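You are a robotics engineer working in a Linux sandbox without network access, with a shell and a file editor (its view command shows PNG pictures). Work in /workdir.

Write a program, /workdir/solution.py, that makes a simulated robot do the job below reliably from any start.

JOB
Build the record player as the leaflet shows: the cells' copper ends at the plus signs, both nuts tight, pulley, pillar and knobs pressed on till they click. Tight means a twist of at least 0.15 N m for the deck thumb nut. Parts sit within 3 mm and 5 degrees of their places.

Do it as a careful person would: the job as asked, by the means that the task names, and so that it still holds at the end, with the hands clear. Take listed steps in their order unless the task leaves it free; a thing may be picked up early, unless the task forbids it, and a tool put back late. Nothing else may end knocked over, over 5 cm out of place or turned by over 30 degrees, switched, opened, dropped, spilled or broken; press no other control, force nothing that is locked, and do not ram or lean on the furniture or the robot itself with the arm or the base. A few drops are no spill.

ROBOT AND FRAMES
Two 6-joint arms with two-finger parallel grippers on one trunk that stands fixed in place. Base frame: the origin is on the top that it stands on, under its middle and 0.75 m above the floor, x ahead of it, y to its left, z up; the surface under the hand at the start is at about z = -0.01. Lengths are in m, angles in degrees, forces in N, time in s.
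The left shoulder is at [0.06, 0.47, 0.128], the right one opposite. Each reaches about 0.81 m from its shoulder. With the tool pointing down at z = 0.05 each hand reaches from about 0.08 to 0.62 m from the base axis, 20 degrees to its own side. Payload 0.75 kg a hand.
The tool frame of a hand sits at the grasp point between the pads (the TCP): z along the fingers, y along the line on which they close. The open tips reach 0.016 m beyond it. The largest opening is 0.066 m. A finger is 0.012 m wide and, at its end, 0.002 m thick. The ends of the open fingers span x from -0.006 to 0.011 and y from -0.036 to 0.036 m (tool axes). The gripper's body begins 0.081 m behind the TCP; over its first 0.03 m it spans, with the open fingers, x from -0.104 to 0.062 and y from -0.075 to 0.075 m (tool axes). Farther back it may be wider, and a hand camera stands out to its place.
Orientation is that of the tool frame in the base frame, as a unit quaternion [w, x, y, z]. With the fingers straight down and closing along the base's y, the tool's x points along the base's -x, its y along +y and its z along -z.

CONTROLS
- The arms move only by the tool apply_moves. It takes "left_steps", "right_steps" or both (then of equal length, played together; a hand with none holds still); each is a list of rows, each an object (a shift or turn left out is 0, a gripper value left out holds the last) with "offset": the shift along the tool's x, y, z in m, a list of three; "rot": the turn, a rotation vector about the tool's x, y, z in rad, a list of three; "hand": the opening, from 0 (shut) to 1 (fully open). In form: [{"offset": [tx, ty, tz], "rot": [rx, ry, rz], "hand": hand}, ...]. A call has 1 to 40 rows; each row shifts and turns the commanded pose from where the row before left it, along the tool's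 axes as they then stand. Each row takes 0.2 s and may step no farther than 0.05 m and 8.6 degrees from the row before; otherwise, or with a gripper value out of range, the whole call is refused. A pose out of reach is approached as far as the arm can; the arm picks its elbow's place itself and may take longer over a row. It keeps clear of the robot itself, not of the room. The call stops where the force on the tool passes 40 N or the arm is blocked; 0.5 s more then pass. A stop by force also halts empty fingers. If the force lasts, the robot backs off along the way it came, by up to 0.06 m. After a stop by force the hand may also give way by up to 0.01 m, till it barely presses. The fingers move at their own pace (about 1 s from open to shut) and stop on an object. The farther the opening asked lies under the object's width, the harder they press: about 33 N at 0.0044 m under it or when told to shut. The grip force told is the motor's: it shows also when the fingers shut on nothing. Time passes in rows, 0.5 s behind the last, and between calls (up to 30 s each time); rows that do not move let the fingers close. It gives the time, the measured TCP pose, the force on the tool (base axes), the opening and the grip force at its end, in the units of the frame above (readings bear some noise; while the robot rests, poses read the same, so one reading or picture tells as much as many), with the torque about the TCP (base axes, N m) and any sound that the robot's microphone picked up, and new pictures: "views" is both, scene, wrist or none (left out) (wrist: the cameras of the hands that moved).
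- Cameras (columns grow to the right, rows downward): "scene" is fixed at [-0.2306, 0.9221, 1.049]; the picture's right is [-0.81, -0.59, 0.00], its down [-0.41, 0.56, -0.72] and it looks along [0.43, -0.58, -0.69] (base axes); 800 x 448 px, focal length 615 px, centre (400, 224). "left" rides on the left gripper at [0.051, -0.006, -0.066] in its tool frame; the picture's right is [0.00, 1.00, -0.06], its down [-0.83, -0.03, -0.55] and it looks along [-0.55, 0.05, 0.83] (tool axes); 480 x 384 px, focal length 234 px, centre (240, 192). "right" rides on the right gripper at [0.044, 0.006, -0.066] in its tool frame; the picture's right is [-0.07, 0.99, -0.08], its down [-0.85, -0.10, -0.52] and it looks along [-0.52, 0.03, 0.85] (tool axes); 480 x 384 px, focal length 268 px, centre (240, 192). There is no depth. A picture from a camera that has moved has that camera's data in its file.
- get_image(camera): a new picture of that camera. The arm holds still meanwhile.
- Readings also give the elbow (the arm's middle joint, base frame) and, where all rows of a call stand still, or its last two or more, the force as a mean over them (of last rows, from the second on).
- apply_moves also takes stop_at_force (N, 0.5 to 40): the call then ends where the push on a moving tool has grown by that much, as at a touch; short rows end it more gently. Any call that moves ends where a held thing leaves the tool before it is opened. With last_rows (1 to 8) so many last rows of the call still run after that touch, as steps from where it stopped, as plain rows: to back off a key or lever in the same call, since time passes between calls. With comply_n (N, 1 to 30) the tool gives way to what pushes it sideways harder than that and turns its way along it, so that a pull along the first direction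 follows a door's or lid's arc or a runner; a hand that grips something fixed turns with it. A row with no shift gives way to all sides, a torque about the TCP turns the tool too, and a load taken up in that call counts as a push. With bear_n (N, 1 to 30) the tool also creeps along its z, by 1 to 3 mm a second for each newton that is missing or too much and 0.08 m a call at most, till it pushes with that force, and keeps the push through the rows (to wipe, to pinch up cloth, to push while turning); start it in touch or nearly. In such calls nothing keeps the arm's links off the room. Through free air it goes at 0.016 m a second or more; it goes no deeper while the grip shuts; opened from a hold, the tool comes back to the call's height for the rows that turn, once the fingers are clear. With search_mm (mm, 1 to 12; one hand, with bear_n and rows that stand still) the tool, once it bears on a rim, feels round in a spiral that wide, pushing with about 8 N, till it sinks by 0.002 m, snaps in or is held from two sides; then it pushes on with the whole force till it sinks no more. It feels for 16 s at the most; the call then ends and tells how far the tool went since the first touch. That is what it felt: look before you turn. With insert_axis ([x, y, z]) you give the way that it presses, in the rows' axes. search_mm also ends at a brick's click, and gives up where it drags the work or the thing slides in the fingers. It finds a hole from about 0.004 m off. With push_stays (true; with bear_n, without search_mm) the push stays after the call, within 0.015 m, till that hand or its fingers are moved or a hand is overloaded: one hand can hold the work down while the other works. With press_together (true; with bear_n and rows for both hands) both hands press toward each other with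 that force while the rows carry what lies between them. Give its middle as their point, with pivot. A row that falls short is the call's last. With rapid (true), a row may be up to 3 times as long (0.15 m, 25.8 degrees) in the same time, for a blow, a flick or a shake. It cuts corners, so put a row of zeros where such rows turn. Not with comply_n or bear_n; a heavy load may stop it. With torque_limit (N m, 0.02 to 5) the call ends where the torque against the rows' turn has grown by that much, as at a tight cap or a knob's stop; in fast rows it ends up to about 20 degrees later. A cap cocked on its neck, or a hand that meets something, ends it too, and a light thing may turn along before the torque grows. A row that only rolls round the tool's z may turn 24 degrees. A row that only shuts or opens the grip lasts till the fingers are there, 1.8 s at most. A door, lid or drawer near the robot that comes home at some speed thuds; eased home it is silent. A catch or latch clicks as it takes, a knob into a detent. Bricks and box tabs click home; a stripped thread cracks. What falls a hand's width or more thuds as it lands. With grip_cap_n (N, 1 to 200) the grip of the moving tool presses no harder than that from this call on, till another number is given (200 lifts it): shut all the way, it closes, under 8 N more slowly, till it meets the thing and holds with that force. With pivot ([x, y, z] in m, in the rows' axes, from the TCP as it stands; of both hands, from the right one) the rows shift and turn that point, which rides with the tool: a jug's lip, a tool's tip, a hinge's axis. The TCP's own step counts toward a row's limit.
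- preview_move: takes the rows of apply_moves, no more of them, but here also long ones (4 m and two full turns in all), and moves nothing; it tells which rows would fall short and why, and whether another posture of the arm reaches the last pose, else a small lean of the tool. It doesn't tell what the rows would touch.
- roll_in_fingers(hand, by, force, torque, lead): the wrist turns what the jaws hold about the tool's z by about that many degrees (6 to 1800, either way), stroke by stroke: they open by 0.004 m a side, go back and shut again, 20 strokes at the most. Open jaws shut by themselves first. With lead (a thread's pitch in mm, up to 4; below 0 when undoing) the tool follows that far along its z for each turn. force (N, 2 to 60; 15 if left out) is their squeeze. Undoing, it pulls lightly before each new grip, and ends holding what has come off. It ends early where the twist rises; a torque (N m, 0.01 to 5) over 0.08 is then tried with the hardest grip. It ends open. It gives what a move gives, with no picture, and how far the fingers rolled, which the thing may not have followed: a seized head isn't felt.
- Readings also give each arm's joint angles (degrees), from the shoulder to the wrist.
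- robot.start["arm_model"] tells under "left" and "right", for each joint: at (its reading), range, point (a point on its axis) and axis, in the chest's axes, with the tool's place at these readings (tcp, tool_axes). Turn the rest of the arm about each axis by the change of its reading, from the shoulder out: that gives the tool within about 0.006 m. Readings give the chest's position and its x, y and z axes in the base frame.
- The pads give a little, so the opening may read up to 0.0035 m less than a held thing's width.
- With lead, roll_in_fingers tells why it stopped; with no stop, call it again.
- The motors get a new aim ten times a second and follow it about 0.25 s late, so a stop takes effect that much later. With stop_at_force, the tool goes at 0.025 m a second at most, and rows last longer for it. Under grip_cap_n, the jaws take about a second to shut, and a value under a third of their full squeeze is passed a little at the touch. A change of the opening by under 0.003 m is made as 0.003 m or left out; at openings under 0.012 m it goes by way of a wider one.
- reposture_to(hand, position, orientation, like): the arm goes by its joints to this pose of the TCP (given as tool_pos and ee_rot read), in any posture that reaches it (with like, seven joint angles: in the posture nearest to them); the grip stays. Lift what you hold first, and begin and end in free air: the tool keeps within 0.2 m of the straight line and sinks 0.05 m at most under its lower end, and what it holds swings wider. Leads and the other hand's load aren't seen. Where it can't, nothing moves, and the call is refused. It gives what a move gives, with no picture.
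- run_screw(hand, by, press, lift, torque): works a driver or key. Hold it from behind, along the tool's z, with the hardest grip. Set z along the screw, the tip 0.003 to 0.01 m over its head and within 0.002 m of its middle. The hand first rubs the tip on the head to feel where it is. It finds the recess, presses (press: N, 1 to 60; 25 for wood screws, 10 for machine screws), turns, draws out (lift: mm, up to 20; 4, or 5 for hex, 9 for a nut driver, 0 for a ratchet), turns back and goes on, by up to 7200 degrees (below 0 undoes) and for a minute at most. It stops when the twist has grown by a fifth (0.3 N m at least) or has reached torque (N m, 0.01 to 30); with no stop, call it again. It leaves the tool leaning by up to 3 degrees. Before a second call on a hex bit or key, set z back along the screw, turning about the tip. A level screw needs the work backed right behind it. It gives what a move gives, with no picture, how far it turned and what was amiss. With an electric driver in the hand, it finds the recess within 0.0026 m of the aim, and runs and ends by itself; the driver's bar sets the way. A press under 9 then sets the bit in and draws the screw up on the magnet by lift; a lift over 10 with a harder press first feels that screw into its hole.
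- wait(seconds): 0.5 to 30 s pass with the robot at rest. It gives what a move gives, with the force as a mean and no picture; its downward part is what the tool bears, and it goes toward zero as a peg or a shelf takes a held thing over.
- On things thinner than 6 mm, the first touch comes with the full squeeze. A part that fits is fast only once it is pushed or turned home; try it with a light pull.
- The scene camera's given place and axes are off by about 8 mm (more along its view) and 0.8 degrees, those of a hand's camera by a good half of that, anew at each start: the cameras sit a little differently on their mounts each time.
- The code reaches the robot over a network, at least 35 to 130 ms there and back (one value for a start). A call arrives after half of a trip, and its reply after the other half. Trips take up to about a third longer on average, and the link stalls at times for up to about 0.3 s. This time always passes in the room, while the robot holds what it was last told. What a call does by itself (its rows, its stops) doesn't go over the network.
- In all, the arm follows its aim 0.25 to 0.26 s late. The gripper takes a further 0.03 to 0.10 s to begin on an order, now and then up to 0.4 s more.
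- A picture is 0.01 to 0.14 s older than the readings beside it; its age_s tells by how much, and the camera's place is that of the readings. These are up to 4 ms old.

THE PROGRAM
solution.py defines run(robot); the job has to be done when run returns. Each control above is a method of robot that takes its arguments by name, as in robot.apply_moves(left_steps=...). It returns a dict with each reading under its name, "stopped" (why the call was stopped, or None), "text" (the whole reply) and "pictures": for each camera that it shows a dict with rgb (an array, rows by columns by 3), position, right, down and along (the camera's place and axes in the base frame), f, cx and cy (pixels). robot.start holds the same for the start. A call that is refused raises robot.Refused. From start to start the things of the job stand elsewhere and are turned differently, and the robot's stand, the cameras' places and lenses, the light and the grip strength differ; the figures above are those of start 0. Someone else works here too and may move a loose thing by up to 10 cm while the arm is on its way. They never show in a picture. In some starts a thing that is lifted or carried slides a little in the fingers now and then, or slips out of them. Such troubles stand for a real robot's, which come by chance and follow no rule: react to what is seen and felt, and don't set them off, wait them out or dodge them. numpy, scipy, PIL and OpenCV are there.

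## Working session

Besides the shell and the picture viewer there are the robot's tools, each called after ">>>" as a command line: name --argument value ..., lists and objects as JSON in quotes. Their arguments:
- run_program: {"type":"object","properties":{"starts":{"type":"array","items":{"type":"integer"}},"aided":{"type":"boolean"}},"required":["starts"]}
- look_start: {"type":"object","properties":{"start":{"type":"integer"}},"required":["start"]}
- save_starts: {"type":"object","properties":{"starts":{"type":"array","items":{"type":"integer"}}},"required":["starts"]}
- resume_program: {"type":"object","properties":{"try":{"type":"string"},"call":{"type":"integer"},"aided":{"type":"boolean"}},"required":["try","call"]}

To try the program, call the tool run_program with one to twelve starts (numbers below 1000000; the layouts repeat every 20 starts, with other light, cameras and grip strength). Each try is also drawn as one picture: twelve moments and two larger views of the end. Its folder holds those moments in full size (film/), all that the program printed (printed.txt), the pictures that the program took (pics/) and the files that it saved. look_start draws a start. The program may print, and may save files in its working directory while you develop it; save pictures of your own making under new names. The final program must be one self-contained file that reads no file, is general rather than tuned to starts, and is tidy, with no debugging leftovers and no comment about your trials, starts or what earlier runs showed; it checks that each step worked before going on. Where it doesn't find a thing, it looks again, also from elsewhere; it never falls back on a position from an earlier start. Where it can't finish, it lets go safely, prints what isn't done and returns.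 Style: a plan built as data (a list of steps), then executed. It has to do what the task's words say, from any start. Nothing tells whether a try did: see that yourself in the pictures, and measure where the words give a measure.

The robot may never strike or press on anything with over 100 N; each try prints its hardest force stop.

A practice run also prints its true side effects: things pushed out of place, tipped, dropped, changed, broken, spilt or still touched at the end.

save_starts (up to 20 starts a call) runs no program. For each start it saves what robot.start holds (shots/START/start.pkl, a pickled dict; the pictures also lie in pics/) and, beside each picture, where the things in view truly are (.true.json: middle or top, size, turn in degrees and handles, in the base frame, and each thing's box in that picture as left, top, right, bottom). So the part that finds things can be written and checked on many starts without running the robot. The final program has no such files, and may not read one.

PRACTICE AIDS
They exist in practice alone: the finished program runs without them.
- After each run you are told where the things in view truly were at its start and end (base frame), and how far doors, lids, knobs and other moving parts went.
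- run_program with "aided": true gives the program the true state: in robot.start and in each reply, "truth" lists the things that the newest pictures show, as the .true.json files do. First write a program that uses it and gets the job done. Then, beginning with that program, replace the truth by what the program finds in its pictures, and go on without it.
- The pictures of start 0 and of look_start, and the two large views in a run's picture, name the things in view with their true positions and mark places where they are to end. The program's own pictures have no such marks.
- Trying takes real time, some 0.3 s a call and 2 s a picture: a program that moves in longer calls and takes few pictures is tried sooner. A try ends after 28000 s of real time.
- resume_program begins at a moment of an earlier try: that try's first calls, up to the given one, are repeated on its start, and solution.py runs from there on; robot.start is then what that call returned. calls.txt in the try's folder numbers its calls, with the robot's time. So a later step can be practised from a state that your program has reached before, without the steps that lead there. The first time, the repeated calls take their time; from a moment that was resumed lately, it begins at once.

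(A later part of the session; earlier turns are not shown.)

```bash
cd /workdir && cat src/30_vision.py src/40_arm.py
```

```text
# ---------------------------------------------------------------------------
# Pictures, and fitting shapes to their edges
# ---------------------------------------------------------------------------

OPPONENT = np.array([[1 / 3, 1 / 3, 1 / 3], [0.8, -0.8, 0], [0.35, 0.35, -0.7]], np.float32)


class View:
    """One picture with its camera's pose; `free` marks the pixels that the robot itself does not cover."""

    def __init__(self, rgb, focal, centre, camera_pose):
        self.rgb = np.ascontiguousarray(rgb, np.uint8)
        self.focal, self.centre, self.pose = focal, np.array(centre) - 0.5, camera_pose
        self.free = np.ones(self.rgb.shape[:2], np.uint8)

    def seen_from(self, frame):
        """The same picture with its camera's pose given in another frame."""
        other = copy.copy(self)
        other.pose = inverse(frame) @ self.pose
        return other

    @lru_cache(12)
    def slopes(self):
        """Colour gradients along columns and rows, and the contrast that counts as a clear edge at each pixel."""
        colour = cv2.GaussianBlur(cv2.transform(self.rgb.astype(np.float32), OPPONENT), (0, 0), 0.7)
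        clear = 1.2 + 0.02 * cv2.GaussianBlur(colour[..., 0], (0, 0), 2.0)
        return cv2.Scharr(colour, -1, 1, 0) / 32, cv2.Scharr(colour, -1, 0, 1) / 32, clear

    @lru_cache(6)
    def edge_field(self):
        """The edges, widened a little, as vectors of twice their normal's direction."""
        by_column, by_row, clear = self.slopes()
        doubled = ((by_column + 1j * by_row) ** 2).sum(-1)
        return ndimage.gaussian_filter(doubled / (abs(doubled) + 1.5 * clear ** 2), 0.7)

    def project(self, points):
        local = (points - self.pose[:3, 3]) @ self.pose[:3, :3]
        return local[..., :2] / np.maximum(local[..., 2:], 1e-4) * self.focal + self.centre

    def rays(self, pixels):
        flat = (np.asarray(pixels) - self.centre) / self.focal
        return unit(np.concatenate([flat, np.ones_like(flat[..., :1])], -1)) @ self.pose[:3, :3].T

    def shows(self, points):
        return lookup(self.free, self.project(points)) > 0


def lookup(image, pixels):
    """The image's values at the nearest pixels; zero outside it."""
    column, row = np.moveaxis(np.rint(np.clip(pixels, -1, 9999)).astype(np.int32), -1, 0)
    height, width, *channels = image.shape
    values = image.reshape(-1, *channels).take(row * width + column, axis=0, mode="clip")
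    values[(column < 0) | (column >= width) | (row < 0) | (row >= height)] = 0
    return values


def sample(image, pixels):
    return cv2.remap(image, pixels.astype(np.float32), None, cv2.INTER_CUBIC, borderMode=cv2.BORDER_REPLICATE)


def unhidden(view, shape, where, points, wanted, others):
    """The numbers of those wanted points of a placed shape that nothing hides from the view."""
    eye = apply(inverse(where), view.pose[:3, 3])
    index = np.flatnonzero(wanted & view.shows(apply(where, points)))
    index = index[~shape.hides(points[index], eye)]
    for other in others:
        index = index[~other.hides(apply(where, points[index]), view.pose[:3, 3])]
    return index


def visible_outline(view, shape, where, others=(), reach=2.0):
    """The edge points of a placed shape that the view can show: index, point, image normal and weight."""
    eye = apply(inverse(where), view.pose[:3, 3])
    points, insets, tangents, weight = shape.outline(eye, (reach + 1.5) / view.focal)
    index = unhidden(view, shape, where, points, weight > 0, others)
    points = (points + insets)[index]
    step = view.project(apply(where, points + 1e-5 * tangents[index])) - view.project(apply(where, points))
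    return index, points, unit(np.c_[step[:, 1], -step[:, 0]]), weight[index]


def find_edges(view, pixels, normals, reach):
    """Along each normal, the offset of the likeliest edge and how clear it is (0 to 1)."""
    offsets = np.arange(-int(2 * reach) - 1, int(2 * reach) + 2) / 2
    line = pixels[:, None] + offsets[:, None] * normals[:, None]
    side = np.c_[-normals[:, 1], normals[:, 0]][:, None]
    by_column, by_row, clear = view.slopes()
    by_column, by_row = (sum(sample(g, line + k * side) for k in (-1.2, 0, 1.2)) / 3 for g in (by_column, by_row))
    nx, ny = normals[:, None, :1], normals[:, None, 1:]
    across, along = norm(by_column * nx + by_row * ny), norm(by_row * nx - by_column * ny)
    strength = np.maximum(across - along, 0) / sample(clear, line)
    before, here, after = across[:, :-2], across[:, 1:-1], across[:, 2:]
    strength = (strength * lookup(view.free, line))[:, 1:-1] * (here >= before) * (here > after)
    found = offsets[1:-1] + 0.25 * (before - after) / np.minimum(before - 2 * here + after, -1e-6)
    appeal = strength / (strength + 2.5) * np.exp(-(offsets[1:-1] / reach) ** 2)
    best = np.arange(len(pixels)), appeal.argmax(1)
    return np.clip(found[best], -reach - 1, reach + 1), strength[best] ** 2 / (strength[best] ** 2 + 0.5)


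@dataclass
class Fit:
    pose: np.ndarray
    support: float = 0.0        # share of the expected outline that the pictures confirm
    stretch: float = 0.0        # by what share the shape looks larger than it is modelled


def fit_shape(shape, views, start, trust, reaches=(5, 3, 2, 1.5), others=(), slack=0.0, expected=None):
    """Refine a shape's pose on image edges.

    `trust` is the information matrix of the expected pose, for twists in the shape's frame;
    `slack` is how far each camera may stand off its given place.
    """
    where = start
    expected = start if expected is None else expected
    for reach in reaches:
        terms = []
        for view in views:
            _, points, normals, weight = visible_outline(view, shape, where, others, reach)
            if len(points) < 4:
                continue
            offset, clear = find_edges(view, view.project(apply(where, points)), normals, reach)
            into = inverse(view.pose) @ where
            local = apply(into, points)
            pull = np.c_[normals, -dot(normals, local[:, :2]) / local[:, 2]] * view.focal / local[:, 2:]
            pull = pull @ into[:3, :3]
            play = normals * slack * view.focal / local[:, 2:]
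            terms.append((np.c_[pull, np.cross(points, pull)], play, offset, clear, weight, dot(pull, points)))
        if not terms:
            return Fit(where)
        offset, clear, weight, growth = (np.concatenate([term[i] for term in terms]) for i in (2, 3, 4, 5))
        jacobian = np.c_[np.vstack([term[0] for term in terms]), block_diag(*(term[1] for term in terms))]
        prior = block_diag(trust, np.eye(2 * len(terms)))
        drift = np.r_[to_twist(inverse(where) @ expected), np.zeros(2 * len(terms))]
        miss = offset
        for width in np.array([0.7, 0.45, 0.3, 0.3]) * reach:
            share = weight * clear / (1 + (miss / width) ** 2) ** 2 / (0.4 * reach) ** 2
            normal = jacobian.T @ (jacobian * share[:, None])
            step = np.linalg.solve(normal + prior, jacobian.T @ (share * offset) + prior @ drift)
            miss = offset - jacobian @ step
        where = where @ from_twist(step)
    support = np.sum(weight * clear * np.exp(-(miss / 0.9) ** 2)) / np.sum(weight)
    growth -= jacobian @ np.linalg.solve(normal + prior, jacobian.T @ (share * growth))
    return Fit(where, support, share * growth @ miss / (share * growth @ growth + 1))


def trusting(where, shift, spin):
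    """Information matrix for a pose known to within these shifts and spins, given along the outer frame's axes."""
    into = where[:3, :3]
    return block_diag(*(into.T @ np.diag(np.ones(3) / np.square(spread)) @ into for spread in (shift, spin)))
# ---------------------------------------------------------------------------
# The arms: kinematics, sag and friction, and moves
# ---------------------------------------------------------------------------

UPPER_ARM, UPPER_BEND, FOREARM, WRIST_TO_TCP = 0.30586, 0.19596, 0.3, 0.19977
LONGEST_REACH = 0.593       # with a straighter elbow the readings stray from the truth
JOINT_LOW = np.radians([-170, -100, 30, -120, 12, -171])
JOINT_HIGH = np.radians([170, 67, 156, 120, 123, 171])
STIFFNESS = np.array([70.0, 360, 340, 70, 70, 10])          # N m / rad
FRICTION = np.radians([0.24, 0.2, 0.3, 0.06, 0.07, 0.3])    # the lag of each unloaded joint
FRICTION_PER_LOAD = np.radians([0, 0.06, 0.06, 0, 0, 0])
WIGGLE = 0.65 * DEG         # a roll that makes the motors take up steps too small to be followed alone
ROW_GRAIN = np.repeat((0.1 * MM, 0.01 * DEG), 3)        # to which the robot rounds a row's shift and turn
TOUCH, FIRM, HARD = 7.0, 30.0, 37.0     # pushes as read (N), of which the joints' friction takes about 3
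FULL_OPENING = 0.066
FINGERTIP = 15.9 * MM       # along the tool's z
PAD_MIDDLE, PAD_HALF = 3.7 * MM, 5.1 * MM       # along the tool's x
BETWEEN_PADS = np.array([PAD_MIDDLE, 0, FINGERTIP - 3 * MM])
DOWN = np.diag([-1.0, 1, -1])


def about(axis, angles):
    """Rotations about a coordinate axis, for an array of angles."""
    i, j = (axis + 1) % 3, (axis + 2) % 3
    out = np.zeros(np.shape(angles) + (3, 3))
    out[..., axis, axis] = 1
    out[..., i, i] = out[..., j, j] = np.cos(angles)
    out[..., j, i] = np.sin(angles)
    out[..., i, j] = -out[..., j, i]
    return out


def leaning(yaw, lean=0.0):
    """Tool axes with the fingers down, the camera looking along yaw and the tips swung that way by lean."""
    return about(2, yaw) @ about(1, -np.asarray(lean)) @ DOWN


class Chain:
    """The nominal kinematics of one arm; joints and poses may come in batches."""

    def __init__(self, shoulder):
        self.shoulder = np.array(shoulder, float)

    def links(self, joints):
        """A point on each joint's axis, the axes, and the tool's pose."""
        q = np.moveaxis(joints, -1, 0)
        waist = about(2, q[0])
        elbow = self.shoulder + UPPER_ARM * (waist @ about(1, q[1] + UPPER_BEND))[..., 2]
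        forearm = waist @ about(1, q[1] + q[2]) @ about(2, q[3])
        wrist = elbow + FOREARM * forearm[..., 2]
        tool = np.zeros(q.shape[1:] + (4, 4)) + np.eye(4)
        tool[..., :3, :3] = forearm @ about(1, q[4]) @ about(2, q[5])
        tool[..., :3, 3] = wrist + WRIST_TO_TCP * tool[..., :3, 2]
        shoulder = self.shoulder + 0 * elbow
        axes = waist[..., 2], waist[..., 1], waist[..., 1], forearm[..., 2], forearm[..., 1], tool[..., :3, 2]
        return np.stack([shoulder, shoulder, elbow, wrist, wrist, wrist], -2), np.stack(axes, -2), tool

    def tool(self, joints):
        return self.links(joints)[2]

    def jacobian(self, joints):
        points, axes, tool = self.links(joints)
        return np.c_[np.cross(axes, tool[:3, 3] - points), axes].T

    def gravity(self, joints, load=0.0):
        """The torque of the arm's own weight and of a load (kg) on each joint."""
        points, axes, tool = self.links(joints)
        shoulder, _, elbow, wrist = points[:4]
        torque = np.zeros(6)
        for kilos, centre, carried_by in ((0.8, shoulder + 0.68 * (elbow - shoulder), 2),
                                          (0.74, elbow + 0.63 * (wrist - elbow), 3),
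                                          (0.8, wrist + tool[:3, :3] @ (-0.012, 0, 0.085), 5), (load, tool[:3, 3], 5)):
            torque[:carried_by] += dot(np.cross(centre - points, -9.81 * kilos * EZ), axes)[:carried_by]
        return torque

    def joints(self, tool):
        """Joint angles for a tool pose; out of reach, the elbow comes out straighter than its limit."""
        x, y, z = np.moveaxis(tool[..., :3, 3] - WRIST_TO_TCP * tool[..., :3, 2] - self.shoulder, -1, 0)
        cosine = (x * x + y * y + z * z - UPPER_ARM ** 2 - FOREARM ** 2) / (2 * UPPER_ARM * FOREARM)
        bend = np.arccos(np.clip(cosine, -1, 1))
        lift = np.arctan2(np.hypot(x, y), z) - np.arctan2(FOREARM * np.sin(bend), UPPER_ARM + FOREARM * np.cos(bend))
        waist = np.arctan2(y, x)
        rest = np.swapaxes(about(2, waist) @ about(1, lift + bend), -1, -2) @ tool[..., :3, :3]
        return np.stack([waist, lift - UPPER_BEND, bend + UPPER_BEND,
                         np.arctan2(rest[..., 1, 2], rest[..., 0, 2]), np.arccos(np.clip(rest[..., 2, 2], -1, 1)),
                         np.arctan2(rest[..., 2, 1], -rest[..., 2, 0])], -1)


class Trouble(Exception):
    """A step did not go as planned; it may be tried again."""


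class Resisted(Trouble):
    """A move was stopped by force or torque."""


class Arm:
    """One arm. Joint angles are the motors' readings; poses are true ones, as far as the arm is calibrated."""

    def __init__(self, robot, name):
        self.robot, self.name = robot, name
        model = robot.start["arm_model"][name]
        self.chain = Chain(np.add(model["point"][1], (0, 0, robot.start["chest position"][2])))
        self.side = np.sign(self.chain.shoulder[1])
        self.zero_error = np.zeros(6)       # true joint angles minus their readings
        self.stand_error = self.wrist_error = np.eye(4)
        self.lag = np.zeros((2, 6))         # what the friction model misses, going down and going up
        self.held = self.hold = self.grip = None    # the part in the fingers, by what, and its pose in the tool frame
        self.clicks, self.pops = 0, []      # how often something clicked home, and where something popped loose
        self.setbacks = []                  # joint angles at which the present step went wrong
        self.refusals = 0                   # how often the robot has kept the hand off its own body
        self.read(robot.start)
        self.guess_aim()
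        shot = robot.start["pictures"][name]
        axes = Rotation.from_matrix(np.transpose([shot["right"], shot["down"], shot["along"]])).as_matrix()
        self.mount = inverse(self.tool) @ pose(shot["position"], axes)      # the camera in the tool frame

    def call(self, control, **arguments):
        """Use one of the robot's controls, and note what it heard and met."""
        try:
            reply = getattr(self.robot, control)(**arguments)
        except self.robot.Refused as refusal:
            raise Trouble(f"{control} was refused: {refusal}") from None
        heard = " ".join(line for line in reply["text"].splitlines() if line.startswith("heard"))
        self.clicks += "snap" in heard or "click" in heard
        self.pops += [self.tool[:3, 3]] * ("pop" in heard)
        self.refusals += "robot's body" in reply["text"]
        return reply

    def keep_link(self):
        """Ask something that moves nothing, so that the link does not lie idle through a long computation."""
        self.call("preview_move", **{self.name + "_steps": [{}]})

    def read(self, reply):
        """Take in a reply; the finely given tool place sharpens the rounded joint angles."""
        value = {key[len(self.name) + 1:]: item for key, item in reply.items() if key.startswith(self.name + "_")}
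        self.posture = value["joint angles"]
        rough = np.radians(np.delete(self.posture, 2)) * np.where((1, 0, 0, 1, 0, 1), -self.side, 1)
        tool = self.chain.tool(rough)
        rows = np.vstack([self.chain.jacobian(rough)[:3] / (0.08 * MM), np.eye(6) / (0.03 * DEG)])
        miss = np.r_[(value["tool_pos"] - tool[:3, 3]) / (0.08 * MM), np.zeros(6)]
        self.joints = rough + np.linalg.lstsq(rows, miss, rcond=None)[0]
        self.force = np.array(value.get("mean force", value["ft_force"]), float)
        self.torque = np.array(value["ft_torque"], float)
        self.opening, self.squeeze = value["grip_width"], value["grip_force"]

    @property
    def tool(self):
        return self.tool_at(self.joints)

    @property
    def twist(self):
        """The torque with which the wrist turns clockwise."""
        return -self.torque @ self.tool[:3, 2]

    def tool_at(self, joints):
        return self.stand_error @ self.chain.tool(joints + self.zero_error) @ self.wrist_error

    def joints_for(self, tool):
        return self.chain.joints(inverse(self.stand_error) @ tool @ inverse(self.wrist_error)) - self.zero_error

    def reaches(self, tool):
        joints = self.joints_for(tool)
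        return ((joints > JOINT_LOW) & (joints < JOINT_HIGH)).all(-1)

    def sag(self, joints):
        return self.chain.gravity(joints, self.held.kind.kilos if self.held else 0.0) / STIFFNESS

    def friction(self, joints):
        return FRICTION + FRICTION_PER_LOAD * abs(self.chain.gravity(joints))

    def lead(self, joints, way):
        """How far the aim must lie from these joint angles for each joint to arrive going that way."""
        return way * self.friction(joints) + abs(way) * np.where(way > 0, self.lag[1], self.lag[0]) - self.sag(joints)

    def row_to(self, tool):
        """The row that takes the commanded pose to this one; what rounding leaves over goes into the next row."""
        step = np.rint(to_twist(inverse(self.command) @ tool) / ROW_GRAIN) * ROW_GRAIN
        self.command = self.command @ from_twist(step)
        return {"offset": step[:3].tolist(), "rot": step[3:].tolist()}

    def send(self, aims, opening=None, rest=0, **options):
        """Lead the motors' aim through these joint angles, one row each unless a step is too long for that."""
        rows, widest = [], (24 if options.get("rapid") else 8) * DEG
        for aim in aims:
            step = to_twist(inverse(self.command) @ self.chain.tool(aim))
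            count = int(max(norm(step[:3]) / 0.045, norm(step[3:]) / widest, abs(aim - self.aim).max() / 0.5)) + 1
            rows += [self.row_to(tool) for tool in self.chain.tool(np.linspace(self.aim, aim, count + 1)[1:])]
            self.aim = np.array(aim)
        rows += [{} for _ in range(max(rest, not rows))]
        if opening is not None:
            rows[len(aims) // 3]["hand"] = float(np.clip(opening / FULL_OPENING, 0, 1))
        for first in range(0, len(rows), 40):
            reply = self.call("apply_moves", **{self.name + "_steps": rows[first:first + 40]}, **options)
            self.read(reply)
            if reply["stopped"] or "out of reach" in reply["text"]:
                self.guess_aim()
                reason = reply["stopped"] or f"out of the {self.name} arm's reach"
                raise (Resisted if "force" in reason or "torque" in reason else Trouble)(reason)

    def guess_aim(self):
        """At the start and after a stop, the motors aim to hold the arm about where it is."""
        self.aim, self.sure_of_aim = self.joints - self.sag(self.joints), False
        self.command = self.chain.tool(self.aim)

    def confirm_aim(self):
        """Rows are relative, so an aim that is in doubt is set anew; the hand must be in free air."""
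        if not self.sure_of_aim:
            quaternion = np.roll(Rotation.from_matrix(self.command[:3, :3]).as_quat(), 1)
            self.read(self.call("reposture_to", hand=self.name, position=self.command[:3, 3].tolist(),
                                orientation=quaternion.tolist(), like=list(self.posture)))
            self.sure_of_aim = True

    def aims_along(self, path):
        """Aims that lie ahead of these joint angles by the sag and the friction; and each joint's last run."""
        aims, before, run = [], self.joints, np.zeros(6)
        slack = 0.7 * self.friction(before)
        idle = np.clip(self.aim - before + self.sag(before), -slack, slack)
        for joints in path:
            step = (joints - before) * (abs(joints - before) > 0.025 * DEG)
            run, before = np.where(step * run < 0, 0, run) + step, before + step
            aims.append(joints + self.lead(joints, np.sign(run)) + idle * (run == 0))
        return np.array(aims), run

    def follow(self, path, **options):
        """Move through free air along joint angles, and learn from where the arm comes to rest."""
        aims, run = self.aims_along(path)
        self.send(aims, **options)
        miss = np.clip(path[-1] - self.joints, -0.5 * DEG, 0.5 * DEG)
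        self.lag[(run > 0).astype(int), range(6)] += 0.4 * miss * (abs(run) > 0.3 * DEG) * self.sure_of_aim
        self.lag = np.clip(self.lag, -0.6 * DEG, 0.6 * DEG)

    def nudge(self, aims, push=0.0):
        """Three small steps of the aim, with a downward push on top."""
        bend = -push * self.chain.jacobian(self.joints + self.zero_error)[2] / STIFFNESS
        self.send(aims + bend + np.outer((WIGGLE, -WIGGLE, 0), np.eye(6)[5]))

    def relax(self):
        """Take the pull off the joints."""
        self.send([self.joints - self.sag(self.joints) + self.lag.mean(0)])

    def creep(self, tool, push=0.0):
        """Make for a pose close by, which something may bar."""
        goal = np.clip(self.joints_for(tool), JOINT_LOW, JOINT_HIGH)
        self.nudge(self.aims_along(self.joints + np.outer((0.4, 0.8, 1.0), goal - self.joints))[0], push)

    def settle(self, tool, tolerance):
        """Creep through free air till the tool is at the pose, or stands on something."""
        beyond = np.zeros(3)
        for _ in range(6):
            self.creep(shifted(tool, beyond))
            miss = (tool - self.tool)[:3, 3]
            if norm(miss / tolerance) < 1 or self.force[2] > 2 * TOUCH:
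                break
            beyond += 0.5 * miss

    def lower(self, goal, limit=TOUCH):
        """Creep down to the goal's height, yielding to the sides, unless the push reaches the limit or it clicks.

        Returns the distance that is left.
        """
        push, left, heard, stalled = 0.0, (self.tool - goal)[2, 3], self.clicks, False
        while left > 0 and self.clicks == heard:
            if stalled:
                more = np.clip(min(0.8 * (limit - self.force[2]), self.force[2]), 2.5, 7)
                self.nudge(self.aim, more)
                push += more
            else:
                push = max(push - 3, 0)
                self.creep(pose(self.tool[:3, 3] - 2.5 * MM * EZ, goal[:3, :3]), push)
            before, left = left, (self.tool - goal)[2, 3]
            stalled = before - left < 0.8 * MM
            if stalled and (self.force[2] > limit or push >= 1.5 * limit):
                break
        return left

    def glide(self, goal, way, push=0.0):
        """Go that way along the line to the goal, uncorrected so that no joint turns back, unless the tool is held up.

        Returns the distance that is left.
        """
        left = (goal - self.tool)[:3, 3] @ way
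        marks = np.linspace(left, 0, 1 + max(round(left / (2.5 * MM)), 0))
        for start, end in zip(marks, marks[1:]):
            path = self.joints_for(np.array([shifted(goal, -mark * way) for mark in np.linspace(start, end, 4)]))
            self.nudge([joints + self.lead(joints, np.sign(path[-1] - path[0])) for joints in path[1:]], push)
            left = (goal - self.tool)[:3, 3] @ way
            if left - end > 4 * MM:
                break
        return left

    def go(self, stations, pace=1.0, **options):
        """Move through joint angles at an even pace, easing in and out."""
        corners = [self.joints] + list(stations)
        fine = np.vstack([np.linspace(a, b, 12) for a, b in zip(corners, corners[1:])])
        tools = self.chain.tool(fine)
        turns = Rotation.from_matrix(np.swapaxes(tools[:-1, :3, :3], 1, 2) @ tools[1:, :3, :3]).magnitude()
        shifts = np.diff(tools[:, :3, 3], axis=0) * (1, 1, 2)
        length = np.r_[0, np.cumsum(np.maximum(norm(shifts) / 0.04, turns / (7 * DEG)) + 1e-9)] / pace
        speed = np.r_[0.4, np.ones(int(length[-1])), 0.6, 0.25, 0.08] if length[-1] > 0.1 else np.array([0.7, 0.3])
        marks = np.cumsum(speed) / speed.sum() * length[-1]
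        self.follow(np.transpose([np.interp(marks, length, column) for column in fine.T]), **options)

    def slide(self, tool, **options):
        """Move in a straight line to a tool pose."""
        step = to_twist(inverse(self.tool) @ tool)
        shares = np.linspace(0, 1, 2 + int(norm(step[:3]) / 0.01))[1:]
        stations = [self.joints_for(self.tool @ from_twist(share * step)) for share in shares]
        self.go(np.clip(stations, JOINT_LOW, JOINT_HIGH), **options)

    def fingers(self, opening):
        self.send([], opening=opening, rest=2)

    def shut_on(self, width):
        """Shut the fingers; tells whether they hold something of this width."""
        self.send([], opening=0.0, rest=2)
        if self.opening > width:
            self.send([], rest=3)
        return -4.5 * MM < self.opening - width < 2 * MM

    def picture(self):
        return HandView(self, self.call("get_image", camera=self.name)["pictures"][self.name])


class HandView(View):
    """A hand camera's picture, with the arm's readings at that moment."""

    def __init__(self, arm, shot):
        super().__init__(shot["rgb"], shot["f"], (shot["cx"], shot["cy"]), arm.mount)
        self.arm, self.joints, self.opening = arm, arm.joints, arm.opening
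        self.place()

    def place(self):
        """Apply the arm's present calibration, and mask the fingers."""
        self.pose = self.arm.mount
        self.free = np.ones_like(self.free)
        for side, beam in itertools.product((1, -1), FINGER_BEAMS):
            corners = np.array([(x, side * (self.opening / 2 / MM + y), z)
                                for z, *edges, thick in beam for x in edges for y in (0, thick)]) * MM
            cv2.fillConvexPoly(self.free, cv2.convexHull(np.rint(self.project(corners)).astype(np.int32)), 0)
        self.free = cv2.erode(self.free, np.ones((5, 5)), borderValue=0)
        self.tool = self.arm.tool_at(self.joints)
        self.pose = self.tool @ self.arm.mount


# Cross-sections of a finger's beams and bridge: z, from x, to x, thickness (mm, tool axes).
FINGER_BEAMS = (((15.9, -1.5, 8.8, 0.9), (-5.3, -4.9, 4.7, 8), (-35, -9.6, 0, 16.5), (-62, -15, -5, 19)),
                ((15.9, -1.5, 8.8, 0.9), (-5.3, 4.7, 14.1, 7.5), (-38, 13.5, 22.5, 17.5)),
                ((-38, 13.5, 22.5, 17.5), (-47, 20, 31, 20), (-60, 20, 31, 20)),
                ((-55, -14, 30, 20), (-70, -14, 24, 20)))
```

```bash
cd /workdir && cat src/50_calibrate.py src/55_find.py
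```

```text
# ---------------------------------------------------------------------------
# Calibration: where the cameras sit, and how far the joints' readings are off
# ---------------------------------------------------------------------------

def finger_edges(opening):
    """The edges of both fingers that their camera sees, in the tool frame."""
    shape = Shape(spacing=1.5)
    for side in (1, -1):
        for start, end, weight in FINGER_LINES:
            ends = (np.array([start, end]) + opening / 2 / MM * EY) * (1, side, 1)
            shape.line(*ends, -side * EY, -side * EY, crease=weight)
    return shape


def calibrate_mount(arm, views):
    """Place the camera against the fingers, which alone stay sharp in the mean of its pictures."""
    mean = View(np.mean([view.rgb for view in views], 0).round(), views[0].focal, views[0].centre + 0.5, arm.mount)
    fingers, trust = finger_edges(views[0].opening), trusting(np.eye(4), 3.5 * MM, 0.45 * DEG)
    shifts = np.multiply(list(itertools.product(range(-3, 4), repeat=3)), (3.5 * MM, 3.5 * MM, 7 * MM))
    best = max((fit_shape(fingers, [mean], pose(arm.mount[:3, :3] @ shift), trust, (12, 8, 5, 3, 2, 1.5),
                          expected=np.eye(4)) for shift in shifts), key=lambda fit: fit.support)
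    if best.support < 0.4:
        raise Trouble(f"the {arm.name} camera does not show the fingers")
    arm.mount = inverse(best.pose) @ arm.mount


def match_features(views):
    """Pairs of picture points that look alike: the two views' numbers and the rays in their cameras' axes."""
    sift, found, pairs, rays = cv2.SIFT_create(900, contrastThreshold=0.015), [], [], []
    for view in views:
        grey = cv2.cvtColor(view.rgb, cv2.COLOR_RGB2GRAY)
        points, looks = sift.detectAndCompute(grey, cv2.erode(view.free, np.ones((9, 9))))
        pixels = np.reshape([point.pt for point in points], (-1, 2)) - 0.25
        looks = np.sqrt(looks / looks.sum(1, keepdims=True)) if points else None
        found.append((view.rays(pixels) @ view.pose[:3, :3], looks))
    for (i, (rays_i, looks_i)), (j, (rays_j, looks_j)) in itertools.combinations(enumerate(found), 2):
        if min(len(rays_i), len(rays_j)) < 8:
            continue
        unlike = 1 - looks_i @ looks_j.T
        own, other = np.arange(len(unlike)), unlike.argmin(1)
        keep, nearest = unlike.argmin(0)[other] == own, unlike[own, other]
        unlike[own, other] = 1
        keep &= nearest < 0.6 * unlike.min(1)
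        if keep.sum() >= 8:
            chosen = np.flatnonzero(keep)[np.argsort(nearest[keep])[:80]]
            pairs += [(i, j)] * len(chosen)
            rays += list(np.stack([rays_i[chosen], rays_j[other[chosen]]], 1))
    return np.array(pairs), np.array(rays)


def crossings(cameras, pairs, rays):
    """For pairs of rays: the angle by which they miss each other, and where they come nearest."""
    first, second = np.einsum("nkij,nkj->kni", cameras[pairs, :3, :3], rays)
    base = cameras[pairs[:, 1], :3, 3] - cameras[pairs[:, 0], :3, 3]
    normal, beside_first, beside_second = np.cross(first, second), np.cross(base, first), np.cross(base, second)
    miss = dot(base, normal) / np.hypot(norm(beside_first), norm(beside_second))
    depth = dot(beside_second, normal) / np.maximum(dot(normal, normal), 1e-12)
    depth = np.where((depth > 0) & (norm(normal) > 0.2), depth, np.nan)
    return miss, cameras[pairs[:, 0], :3, 3] + depth[:, None] * first


def edge_sightings(views, things, reach):
    """The things' edges as found in the views: view, thing, point on it, normal of the plane of sight, weight."""
    rows = []
    for number, view in enumerate(views):
        for index, thing in enumerate(things):
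            others = [other for other in things if other is not thing]
            _, points, normals, weight = visible_outline(view, thing.shape, thing.pose, others, reach)
            if len(points) < 4:
                continue
            pixels = view.project(apply(thing.pose, points))
            offset, clear = find_edges(view, pixels, normals, reach)
            pixels += offset[:, None] * normals
            planes = unit(np.cross(view.rays(pixels), view.rays(pixels + normals[:, ::-1] * (1, -1))))
            rows.append((np.full(len(points), number), np.full(len(points), index), points,
                         planes @ view.pose[:3, :3], weight * clear * 60 / (30 + weight.sum())))
    return [np.concatenate(column) for column in zip(*rows)]


class Calibration:
    """Finds the errors of each arm's joint zeros, stand and wrist at which all pictures agree."""

    def __init__(self, arms, views):
        self.arms = arms
        self.views = [view for arm in arms for view in views if view.arm is arm]
        self.readings = [np.array([view.joints for view in views if view.arm is arm]) for arm in arms]
        self.prior = np.diag(np.tile(ERROR_SPREAD, 2) ** -2)
        for arm in arms:
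            calibrate_mount(arm, [view for view in views if view.arm is arm])
        self.adopt(np.zeros(36))
        self.pairs, self.rays = match_features(self.views)

    def adopt(self, errors):
        self.errors = errors
        self.cameras(errors)
        for view in self.views:
            view.place()

    def cameras(self, errors):
        """Give the arms these errors; returns where that puts the camera of each view."""
        for arm, (zero, stand, wrist) in zip(self.arms, errors[:36].reshape(2, 3, 6)):
            arm.zero_error, arm.stand_error, arm.wrist_error = zero, from_twist(stand), from_twist(wrist)
        return np.concatenate([arm.tool_at(readings) @ arm.mount for arm, readings in zip(self.arms, self.readings)])

    @staticmethod
    def solve(misses, weights, values, prior, widths):
        """Robust least squares; misses beyond each of the widths in turn count less and less."""
        for width in widths:
            miss = misses(values)
            slopes = np.transpose([(misses(values + 1e-6 * step) - miss) / 1e-6 for step in np.eye(len(values))])
            share = 0.2 * weights / (width ** 2 * (1 + (miss / width) ** 2) ** 1.5)
            values = values - np.linalg.solve(slopes.T @ (slopes * share[:, None]) + prior,
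                                              slopes.T @ (share * miss) + prior @ values)
        return values

    def on_features(self):
        self.adopt(self.solve(lambda errors: crossings(self.cameras(errors), self.pairs, self.rays)[0], 1.0,
                              self.errors, self.prior, np.r_[np.geomspace(4, 0.15, 14), 0.15, 0.15] * DEG))

    def on_things(self, things, reach):
        """Refine on the edges of level things, whose poses follow; returns by what share they look too small."""
        number, index, points, planes, weights = edge_sightings(self.views, things, reach)
        level = [pose(thing.pose[:3, 3], turn(heading(thing.pose[:3, 0]) * EZ)) for thing in things]

        def placed(values):
            return np.array([where @ from_twist(twist) for where, twist in zip(level, values[36:-1].reshape(-1, 6))])

        def misses(values):
            cameras, frames = self.cameras(values), placed(values)[index]
            sight = np.einsum("nij,nj->ni", frames[:, :3, :3], points * (1 + values[-1])) + frames[:, :3, 3]
            off_plane = np.einsum("ni,nij,nj->n", unit(sight - cameras[number, :3, 3]), cameras[number, :3, :3], planes)
            return np.r_[crossings(cameras, self.pairs, self.rays)[0], off_plane]

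        values = np.r_[self.errors, np.ravel([to_twist(inverse(a) @ b.pose) for a, b in zip(level, things)]), 0]
        upright = trusting(np.eye(4), 0.1, (0.03 * DEG, 0.03 * DEG, 1))
        values = self.solve(misses, np.r_[np.full(len(self.pairs), 0.5), weights], values,
                            block_diag(self.prior, *[upright] * len(things), 100), np.array([0.1, 0.06]) * reach * DEG)
        self.adopt(values[:36])
        for thing, where in zip(things, placed(values)):
            thing.pose = where
        return values[-1]

    def points(self):
        """Where matching rays meet."""
        miss, points = crossings(self.cameras(self.errors), self.pairs, self.rays)
        return points[(abs(miss) < 0.4 * DEG) & np.isfinite(points[:, 0])]


ERROR_SPREAD = np.r_[np.radians([1.0, 1, 1, 2, 2, 4]), np.repeat([1.5 * MM, 0.2 * DEG, 1.2 * MM, 0.6 * DEG], 3)]
FINGER_LINES = (((-1.48, 0, 15.85), (8.78, 0, 15.85), 1), ((-1.48, 0, 15.85), (-9.6, 0, -35), 1),
                ((8.78, 0.7, 15.85), (17.7, 11.7, -20), 1), ((12.35, 0, 1.5), (17.7, 0, -20), 0.3),
                ((4.72, 0, -5.28), (0.24, 0, -30), 0.5), ((4.72, 0, -5.28), (13.2, 0, -35), 1))
# ---------------------------------------------------------------------------
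# Finding things in pictures
# ---------------------------------------------------------------------------

GRID_STEP = 3 * MM
GRID = np.stack(np.meshgrid(np.arange(-0.06, 0.74, GRID_STEP), np.arange(-0.66, 0.66, GRID_STEP), [0.0],
                            indexing="ij"), -1)[:, :, 0]


def peaks(score, apart, count):
    """The grid places of the highest local maxima."""
    top = (score == ndimage.maximum_filter(score, 2 * int(apart / GRID_STEP) + 1)) & (score > 0)
    return [tuple(cell) for cell in np.argwhere(top)[np.argsort(-score[top])[:count]]]


def level_edges(views, height):
    """Edges on which the views agree at this height, as vectors of twice their direction."""
    total, count = 0.0, 0.5
    for view in views:
        pixels = view.project(GRID + np.multiply.outer(height, EZ))
        shown = cv2.erode(lookup(view.free, pixels), np.ones((3, 3))) * (norm(GRID - view.pose[:3, 3]) < 0.5)
        plan = sample(cv2.GaussianBlur(view.rgb, (0, 0), 1.2), pixels).astype(np.float32) @ OPPONENT.T
        doubled = ((cv2.Sobel(plan, -1, 0, 1) + 1j * cv2.Sobel(plan, -1, 1, 0)) ** 2).sum(-1)
        total, count = total + shown * doubled / (abs(doubled) + 40 ** 2), count + shown
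    return ndimage.gaussian_filter(total / count, 1.0)


def rectangles(views, height, half, scales, count=3):
    """Likely level rectangles of this size: the pose of their middle, and their scale."""
    spectrum = np.fft.fft2(level_edges(views, height))
    options = list(itertools.product(scales, np.arange(0, np.pi, 6 / max(half))))
    corners = np.array([complex(i * half[0], j * half[1]) for i, j in SQUARE]) * MM / GRID_STEP
    sides = np.roll(corners, -1) - corners
    border = corners + np.linspace(0, 1, 200)[:, None] * sides
    best, choice = np.zeros(spectrum.shape), np.zeros(spectrum.shape, int)
    for index, (scale, yaw) in enumerate(options):
        cells, template = np.rint(border * scale * np.exp(1j * yaw)), np.zeros_like(spectrum)
        np.add.at(template, (cells.real.astype(int), cells.imag.astype(int)),
                  np.broadcast_to(-(sides * np.exp(1j * yaw)) ** 2 / abs(sides), cells.shape))
        score = np.fft.ifft2(spectrum * np.fft.fft2(template).conj()).real
        best, choice = np.maximum(best, score), np.where(score > best, index, choice)
    return [(pose(GRID[cell] + height * EZ, turn(options[choice[cell]][1] * EZ)), options[choice[cell]][0])
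            for cell in peaks(best, 0.03, count)]


def circles(views, height, radius):
    """For each grid place, how well the views show a level circle round it."""
    reach = np.arange(-int(radius / GRID_STEP) - 2, int(radius / GRID_STEP) + 3)
    offset = reach[:, None] + 1j * reach
    band = np.exp(-(abs(offset) - radius / GRID_STEP) ** 2)
    return ndimage.correlate(level_edges(views, height), band * np.exp(2j * np.angle(offset)) / band.sum()).real


def nearest_views(views, points, count):
    """The views that show most of these points, and largest."""
    points = np.reshape(points, (-1, 3))
    worth = [np.mean(view.shows(points) / norm(points - view.pose[:3, 3])) for view in views]
    return [views[i] for i in np.argsort(worth)[::-1][:count] if worth[i] > 0]


class Palette:
    """Tells how surely a pixel shows a paint rather than the usual colours of the workplace."""

    LOW, STEP, SIZE = np.array([-1.1, -1.7, -2.2]), np.array([0.06, 0.06, 0.15]), (46, 46, 24)

    def __init__(self, views, board_points, table_points):
        def colours(view, points):
            return lookup(view.rgb, view.project(points[view.shows(points)]))

        self.grey = {arm: np.median(np.vstack([colours(view, board_points) for view in views if view.arm is arm]), 0)
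                     for arm in {view.arm for view in views}}
        seen = np.concatenate([self.bins(colours(view, table_points), view.arm) for view in views])
        usual = ndimage.gaussian_filter(np.bincount(seen, minlength=np.prod(self.SIZE)).reshape(self.SIZE) / len(seen), 0.7)
        centres = self.LOW + self.STEP * np.indices(self.SIZE).reshape(3, -1).T
        self.odds = np.array([np.exp(-0.5 * norm((centres - mean) / spread) ** 2) for mean, spread in PAINTS.values()])
        self.odds /= self.odds.sum(1, keepdims=True)
        self.odds = (self.odds / (self.odds + 2 * usual.ravel() + 2e-5)).astype(np.float32)

    def bins(self, rgb, arm):
        tint = np.log(rgb / self.grey[arm] + 0.06) @ np.array([[1, -1, 0], [0, -1, 1], [1 / 3] * 3]).T
        index = np.rint((tint - self.LOW) / self.STEP).astype(int)
        return np.ravel_multi_index(tuple(np.moveaxis(index, -1, 0)), self.SIZE, mode="clip").astype(np.uint16)

    @lru_cache(40)
    def binned(self, view):
        return self.bins(cv2.GaussianBlur(view.rgb, (0, 0), 0.7), view.arm)

    def sureness(self, view, pixels, paint):
        return self.odds[paint, lookup(self.binned(view), pixels)]


def likely_places(kind, scale, views, palette, ground, allowed, count):
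    """Grid places at which most views show this kind's colour or rim."""
    size, paint = kind.mark[3] * MM / GRID_STEP, list(PAINTS).index(kind.paint)
    points = GRID + (ground + min(kind.mark[3], 13) * MM)[..., None] * EZ
    total, weight = 0.0, 3.0
    for view in views:
        pixels = view.project(points)
        shown = lookup(view.free, pixels)
        sure = palette.sureness(view, pixels, paint) * shown
        worth = shown * np.maximum(1 / norm(points - view.pose[:3, 3]) ** 2 - 4, 0)
        total += worth * (cv2.GaussianBlur(sure, (0, 0), 0.55 * size) - cv2.GaussianBlur(sure, (0, 0), 1.4 * size))
        weight += worth
    score = total / weight
    if kind.rim:
        score += 0.4 * circles(views, ground + kind.rim[1] * scale * MM, kind.rim[0] * scale * MM)
    return [points[cell] for cell in peaks(score * allowed - 0.02, 1.2 * kind.mark[3] * MM, count)]


def likeness(shape, views, palette, where, shifts=np.zeros((1, 3)), others=()):
    """For each shift of the pose, how well the edges and how well the colours agree with the views (0 to 1)."""
    edges, edge_count, colours, colour_count = np.zeros(len(shifts)), 5.0, np.zeros(len(shifts)), 2.0
    middle = apply(where, shape.middle)
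    for view in views:
        moves = np.float32(view.project(middle + shifts) - view.project(middle))[:, None]
        _, points, normals, weight = visible_outline(view, shape, where, others)
        found = lookup(view.edge_field(), np.float32(view.project(apply(where, points))) + moves)
        edges, edge_count = edges + (found * (normals @ (1, -1j)) ** 2).real @ weight, edge_count + weight.sum()
        eye = apply(inverse(where), view.pose[:3, 3])
        facing = dot(unit(eye - shape.skin[:, :3]), shape.skin[:, 3:6])
        index = unhidden(view, shape, where, shape.skin[:, :3], (facing > 0.3) & (shape.skin[:, 6] != STEEL), others)
        pixels = np.float32(view.project(apply(where, shape.skin[index, :3]))) + moves
        colours += palette.sureness(view, pixels, shape.skin[index, 6].astype(int)) @ facing[index]
        colour_count += facing[index].sum()
    return edges / edge_count, colours / colour_count


def stances(kind):
    """The rotations to try for a loose part, and for each whether it lies flat."""
    for axis, tilt in [(1, tilt) for tilt in kind.tilts] + [(0, nod) for nod in kind.nods]:
        count = 1 + int(17 * abs(np.sin(tilt * DEG))) if kind.is_round else 7 + int(norm(kind.mark[:2]))
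        for rotation in about(2, np.arange(count) * 2 * np.pi / count) @ about(axis, tilt * DEG):
            yield rotation, tilt % 90 == 0


def resting(shape, rotation, place):
    """The pose at which a shape so turned has its origin over the place and its lowest point level with it."""
    return pose(place - (shape.edges[:, :3] @ rotation[2]).min() * EZ, rotation)


def recognise(kind, shape, views, palette, place, floors, others=(), expected=()):
    """The best score and pose of a part whose mark is near this place; a part seen before has expected poses."""
    span = int(np.clip(kind.mark[3] / 3, 4, 12))
    steps = np.arange(-span, span + 1) * 1.8 * MM
    guesses = {True: [], False: []}
    for rotation, flat in stances(kind):
        lifts = np.unique(floors) if flat else np.arange(min(floors), max(floors) + 2 * MM, 3 * MM)
        shifts = np.array(list(itertools.product(steps, steps, lifts - lifts[0])))
        where = resting(shape, rotation, np.r_[(place - rotation @ kind.mark[:3] * shape.unit)[:2], lifts[0]])
        edges, colours = likeness(shape, views[:4], palette, where, shifts, others)
        score = edges + 0.4 * colours
        guesses[flat].append((score.max(), shifted(where, shifts[score.argmax()])))
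    found = []
    for options, count, shift, spin, worth in ((guesses[True], 3, (3, 3, 1), (0.3, 0.3, 6), 1.0),
                                               (guesses[True] + guesses[False], 3, 3, 8, 0.85)):
        for where in [*expected, *(guess[1] for guess in sorted(options, key=lambda guess: -guess[0])[:count])]:
            trust = trusting(where, np.multiply(shift, MM), np.radians(spin))
            fit = fit_shape(shape, views, where, trust, (4, 3, 2.5, 2, 1.5), others, 0.6 * MM)
            found.append((worth * rating(kind, shape, views, palette, fit, others, bool(expected)), fit.pose))
    return max(found, key=lambda option: option[0])


def spill(kind, shape, view, palette, where):
    """How much of the part's colour shows just outside its outline."""
    hull = cv2.convexHull(view.project(apply(where, shape.edges[:, :3])).astype(np.float32))[:, 0]
    out = about(2, np.arange(24) * np.pi / 12)[:, :2, 0]
    margin = 1 + 1.2 * MM * view.focal / norm(where[:3, 3] - view.pose[:3, 3])
    return palette.sureness(view, hull[(hull @ out.T).argmax(0)] + margin * out, list(PAINTS).index(kind.paint)).mean()


def rating(kind, shape, views, palette, fit, others, seen_before):
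    colours = likeness(shape, views, palette, fit.pose, others=others)[1][0]
    beyond = np.mean([spill(kind, shape, view, palette, fit.pose) for view in views])
    least = 0.4 if kind is MOTOR else 0.45 * colours     # the motor's narrow band turns black in the shade
    colours = max(colours - (0.4 if kind.paint == "dark" else 1) * beyond, least * seen_before)
    shown = np.any([view.shows(apply(fit.pose, shape.edges[:, :3])) for view in views], 0).mean()
    return fit.support * shown * np.sqrt(colours)


def upside_down(shape, where):
    return where @ turned(np.eye(4), about(0, np.pi), shape.middle * EZ)


def bore_at_foot(shape, views, where):
    """The pose of a knob, turned over if its bore shows as a dark spot on the other end."""
    def brightness(view, centre, radius):
        points = centre + radius * about(2, SPINS[::3])[:, :, 0]
        return sample(view.rgb, view.project(apply(where, points))[None]).mean(-1) + 3

    evidence = 0.0
    for view, (centre, sign) in itertools.product(views, ((0 * EZ, 1), (2 * shape.middle * EZ, -1))):
        facing = sign * unit(apply(where, centre) - view.pose[:3, 3]) @ where[:3, 2]
        darker = np.median(brightness(view, centre, 6 * MM)) / np.percentile(brightness(view, centre, 1.3 * MM), 30)
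        evidence += sign * max(facing - 0.2, 0) * np.clip(4 * np.log(darker) - 1, -1, 2)
    return where if evidence >= 0 else upside_down(shape, where)


STEEL = list(PAINTS).index("steel")


@dataclass(eq=False)
class Thing:
    kind: Kind
    shape: Shape
    pose: np.ndarray

    @property
    def middle(self):
        return apply(self.pose, self.shape.middle)

    @property
    def corners(self):
        """Those of a box round the thing, with a small margin."""
        half = np.ptp(self.shape.edges[:, :3], axis=0) / 2 + 4 * MM
        return apply(self.pose, self.shape.middle + half * list(itertools.product((1, -1), repeat=3)))

    def distance(self, points):
        return self.shape.distance(apply(inverse(self.pose), points))

    def hides(self, points, eye):
        return self.shape.hides(apply(inverse(self.pose), points), apply(inverse(self.pose), eye))
```

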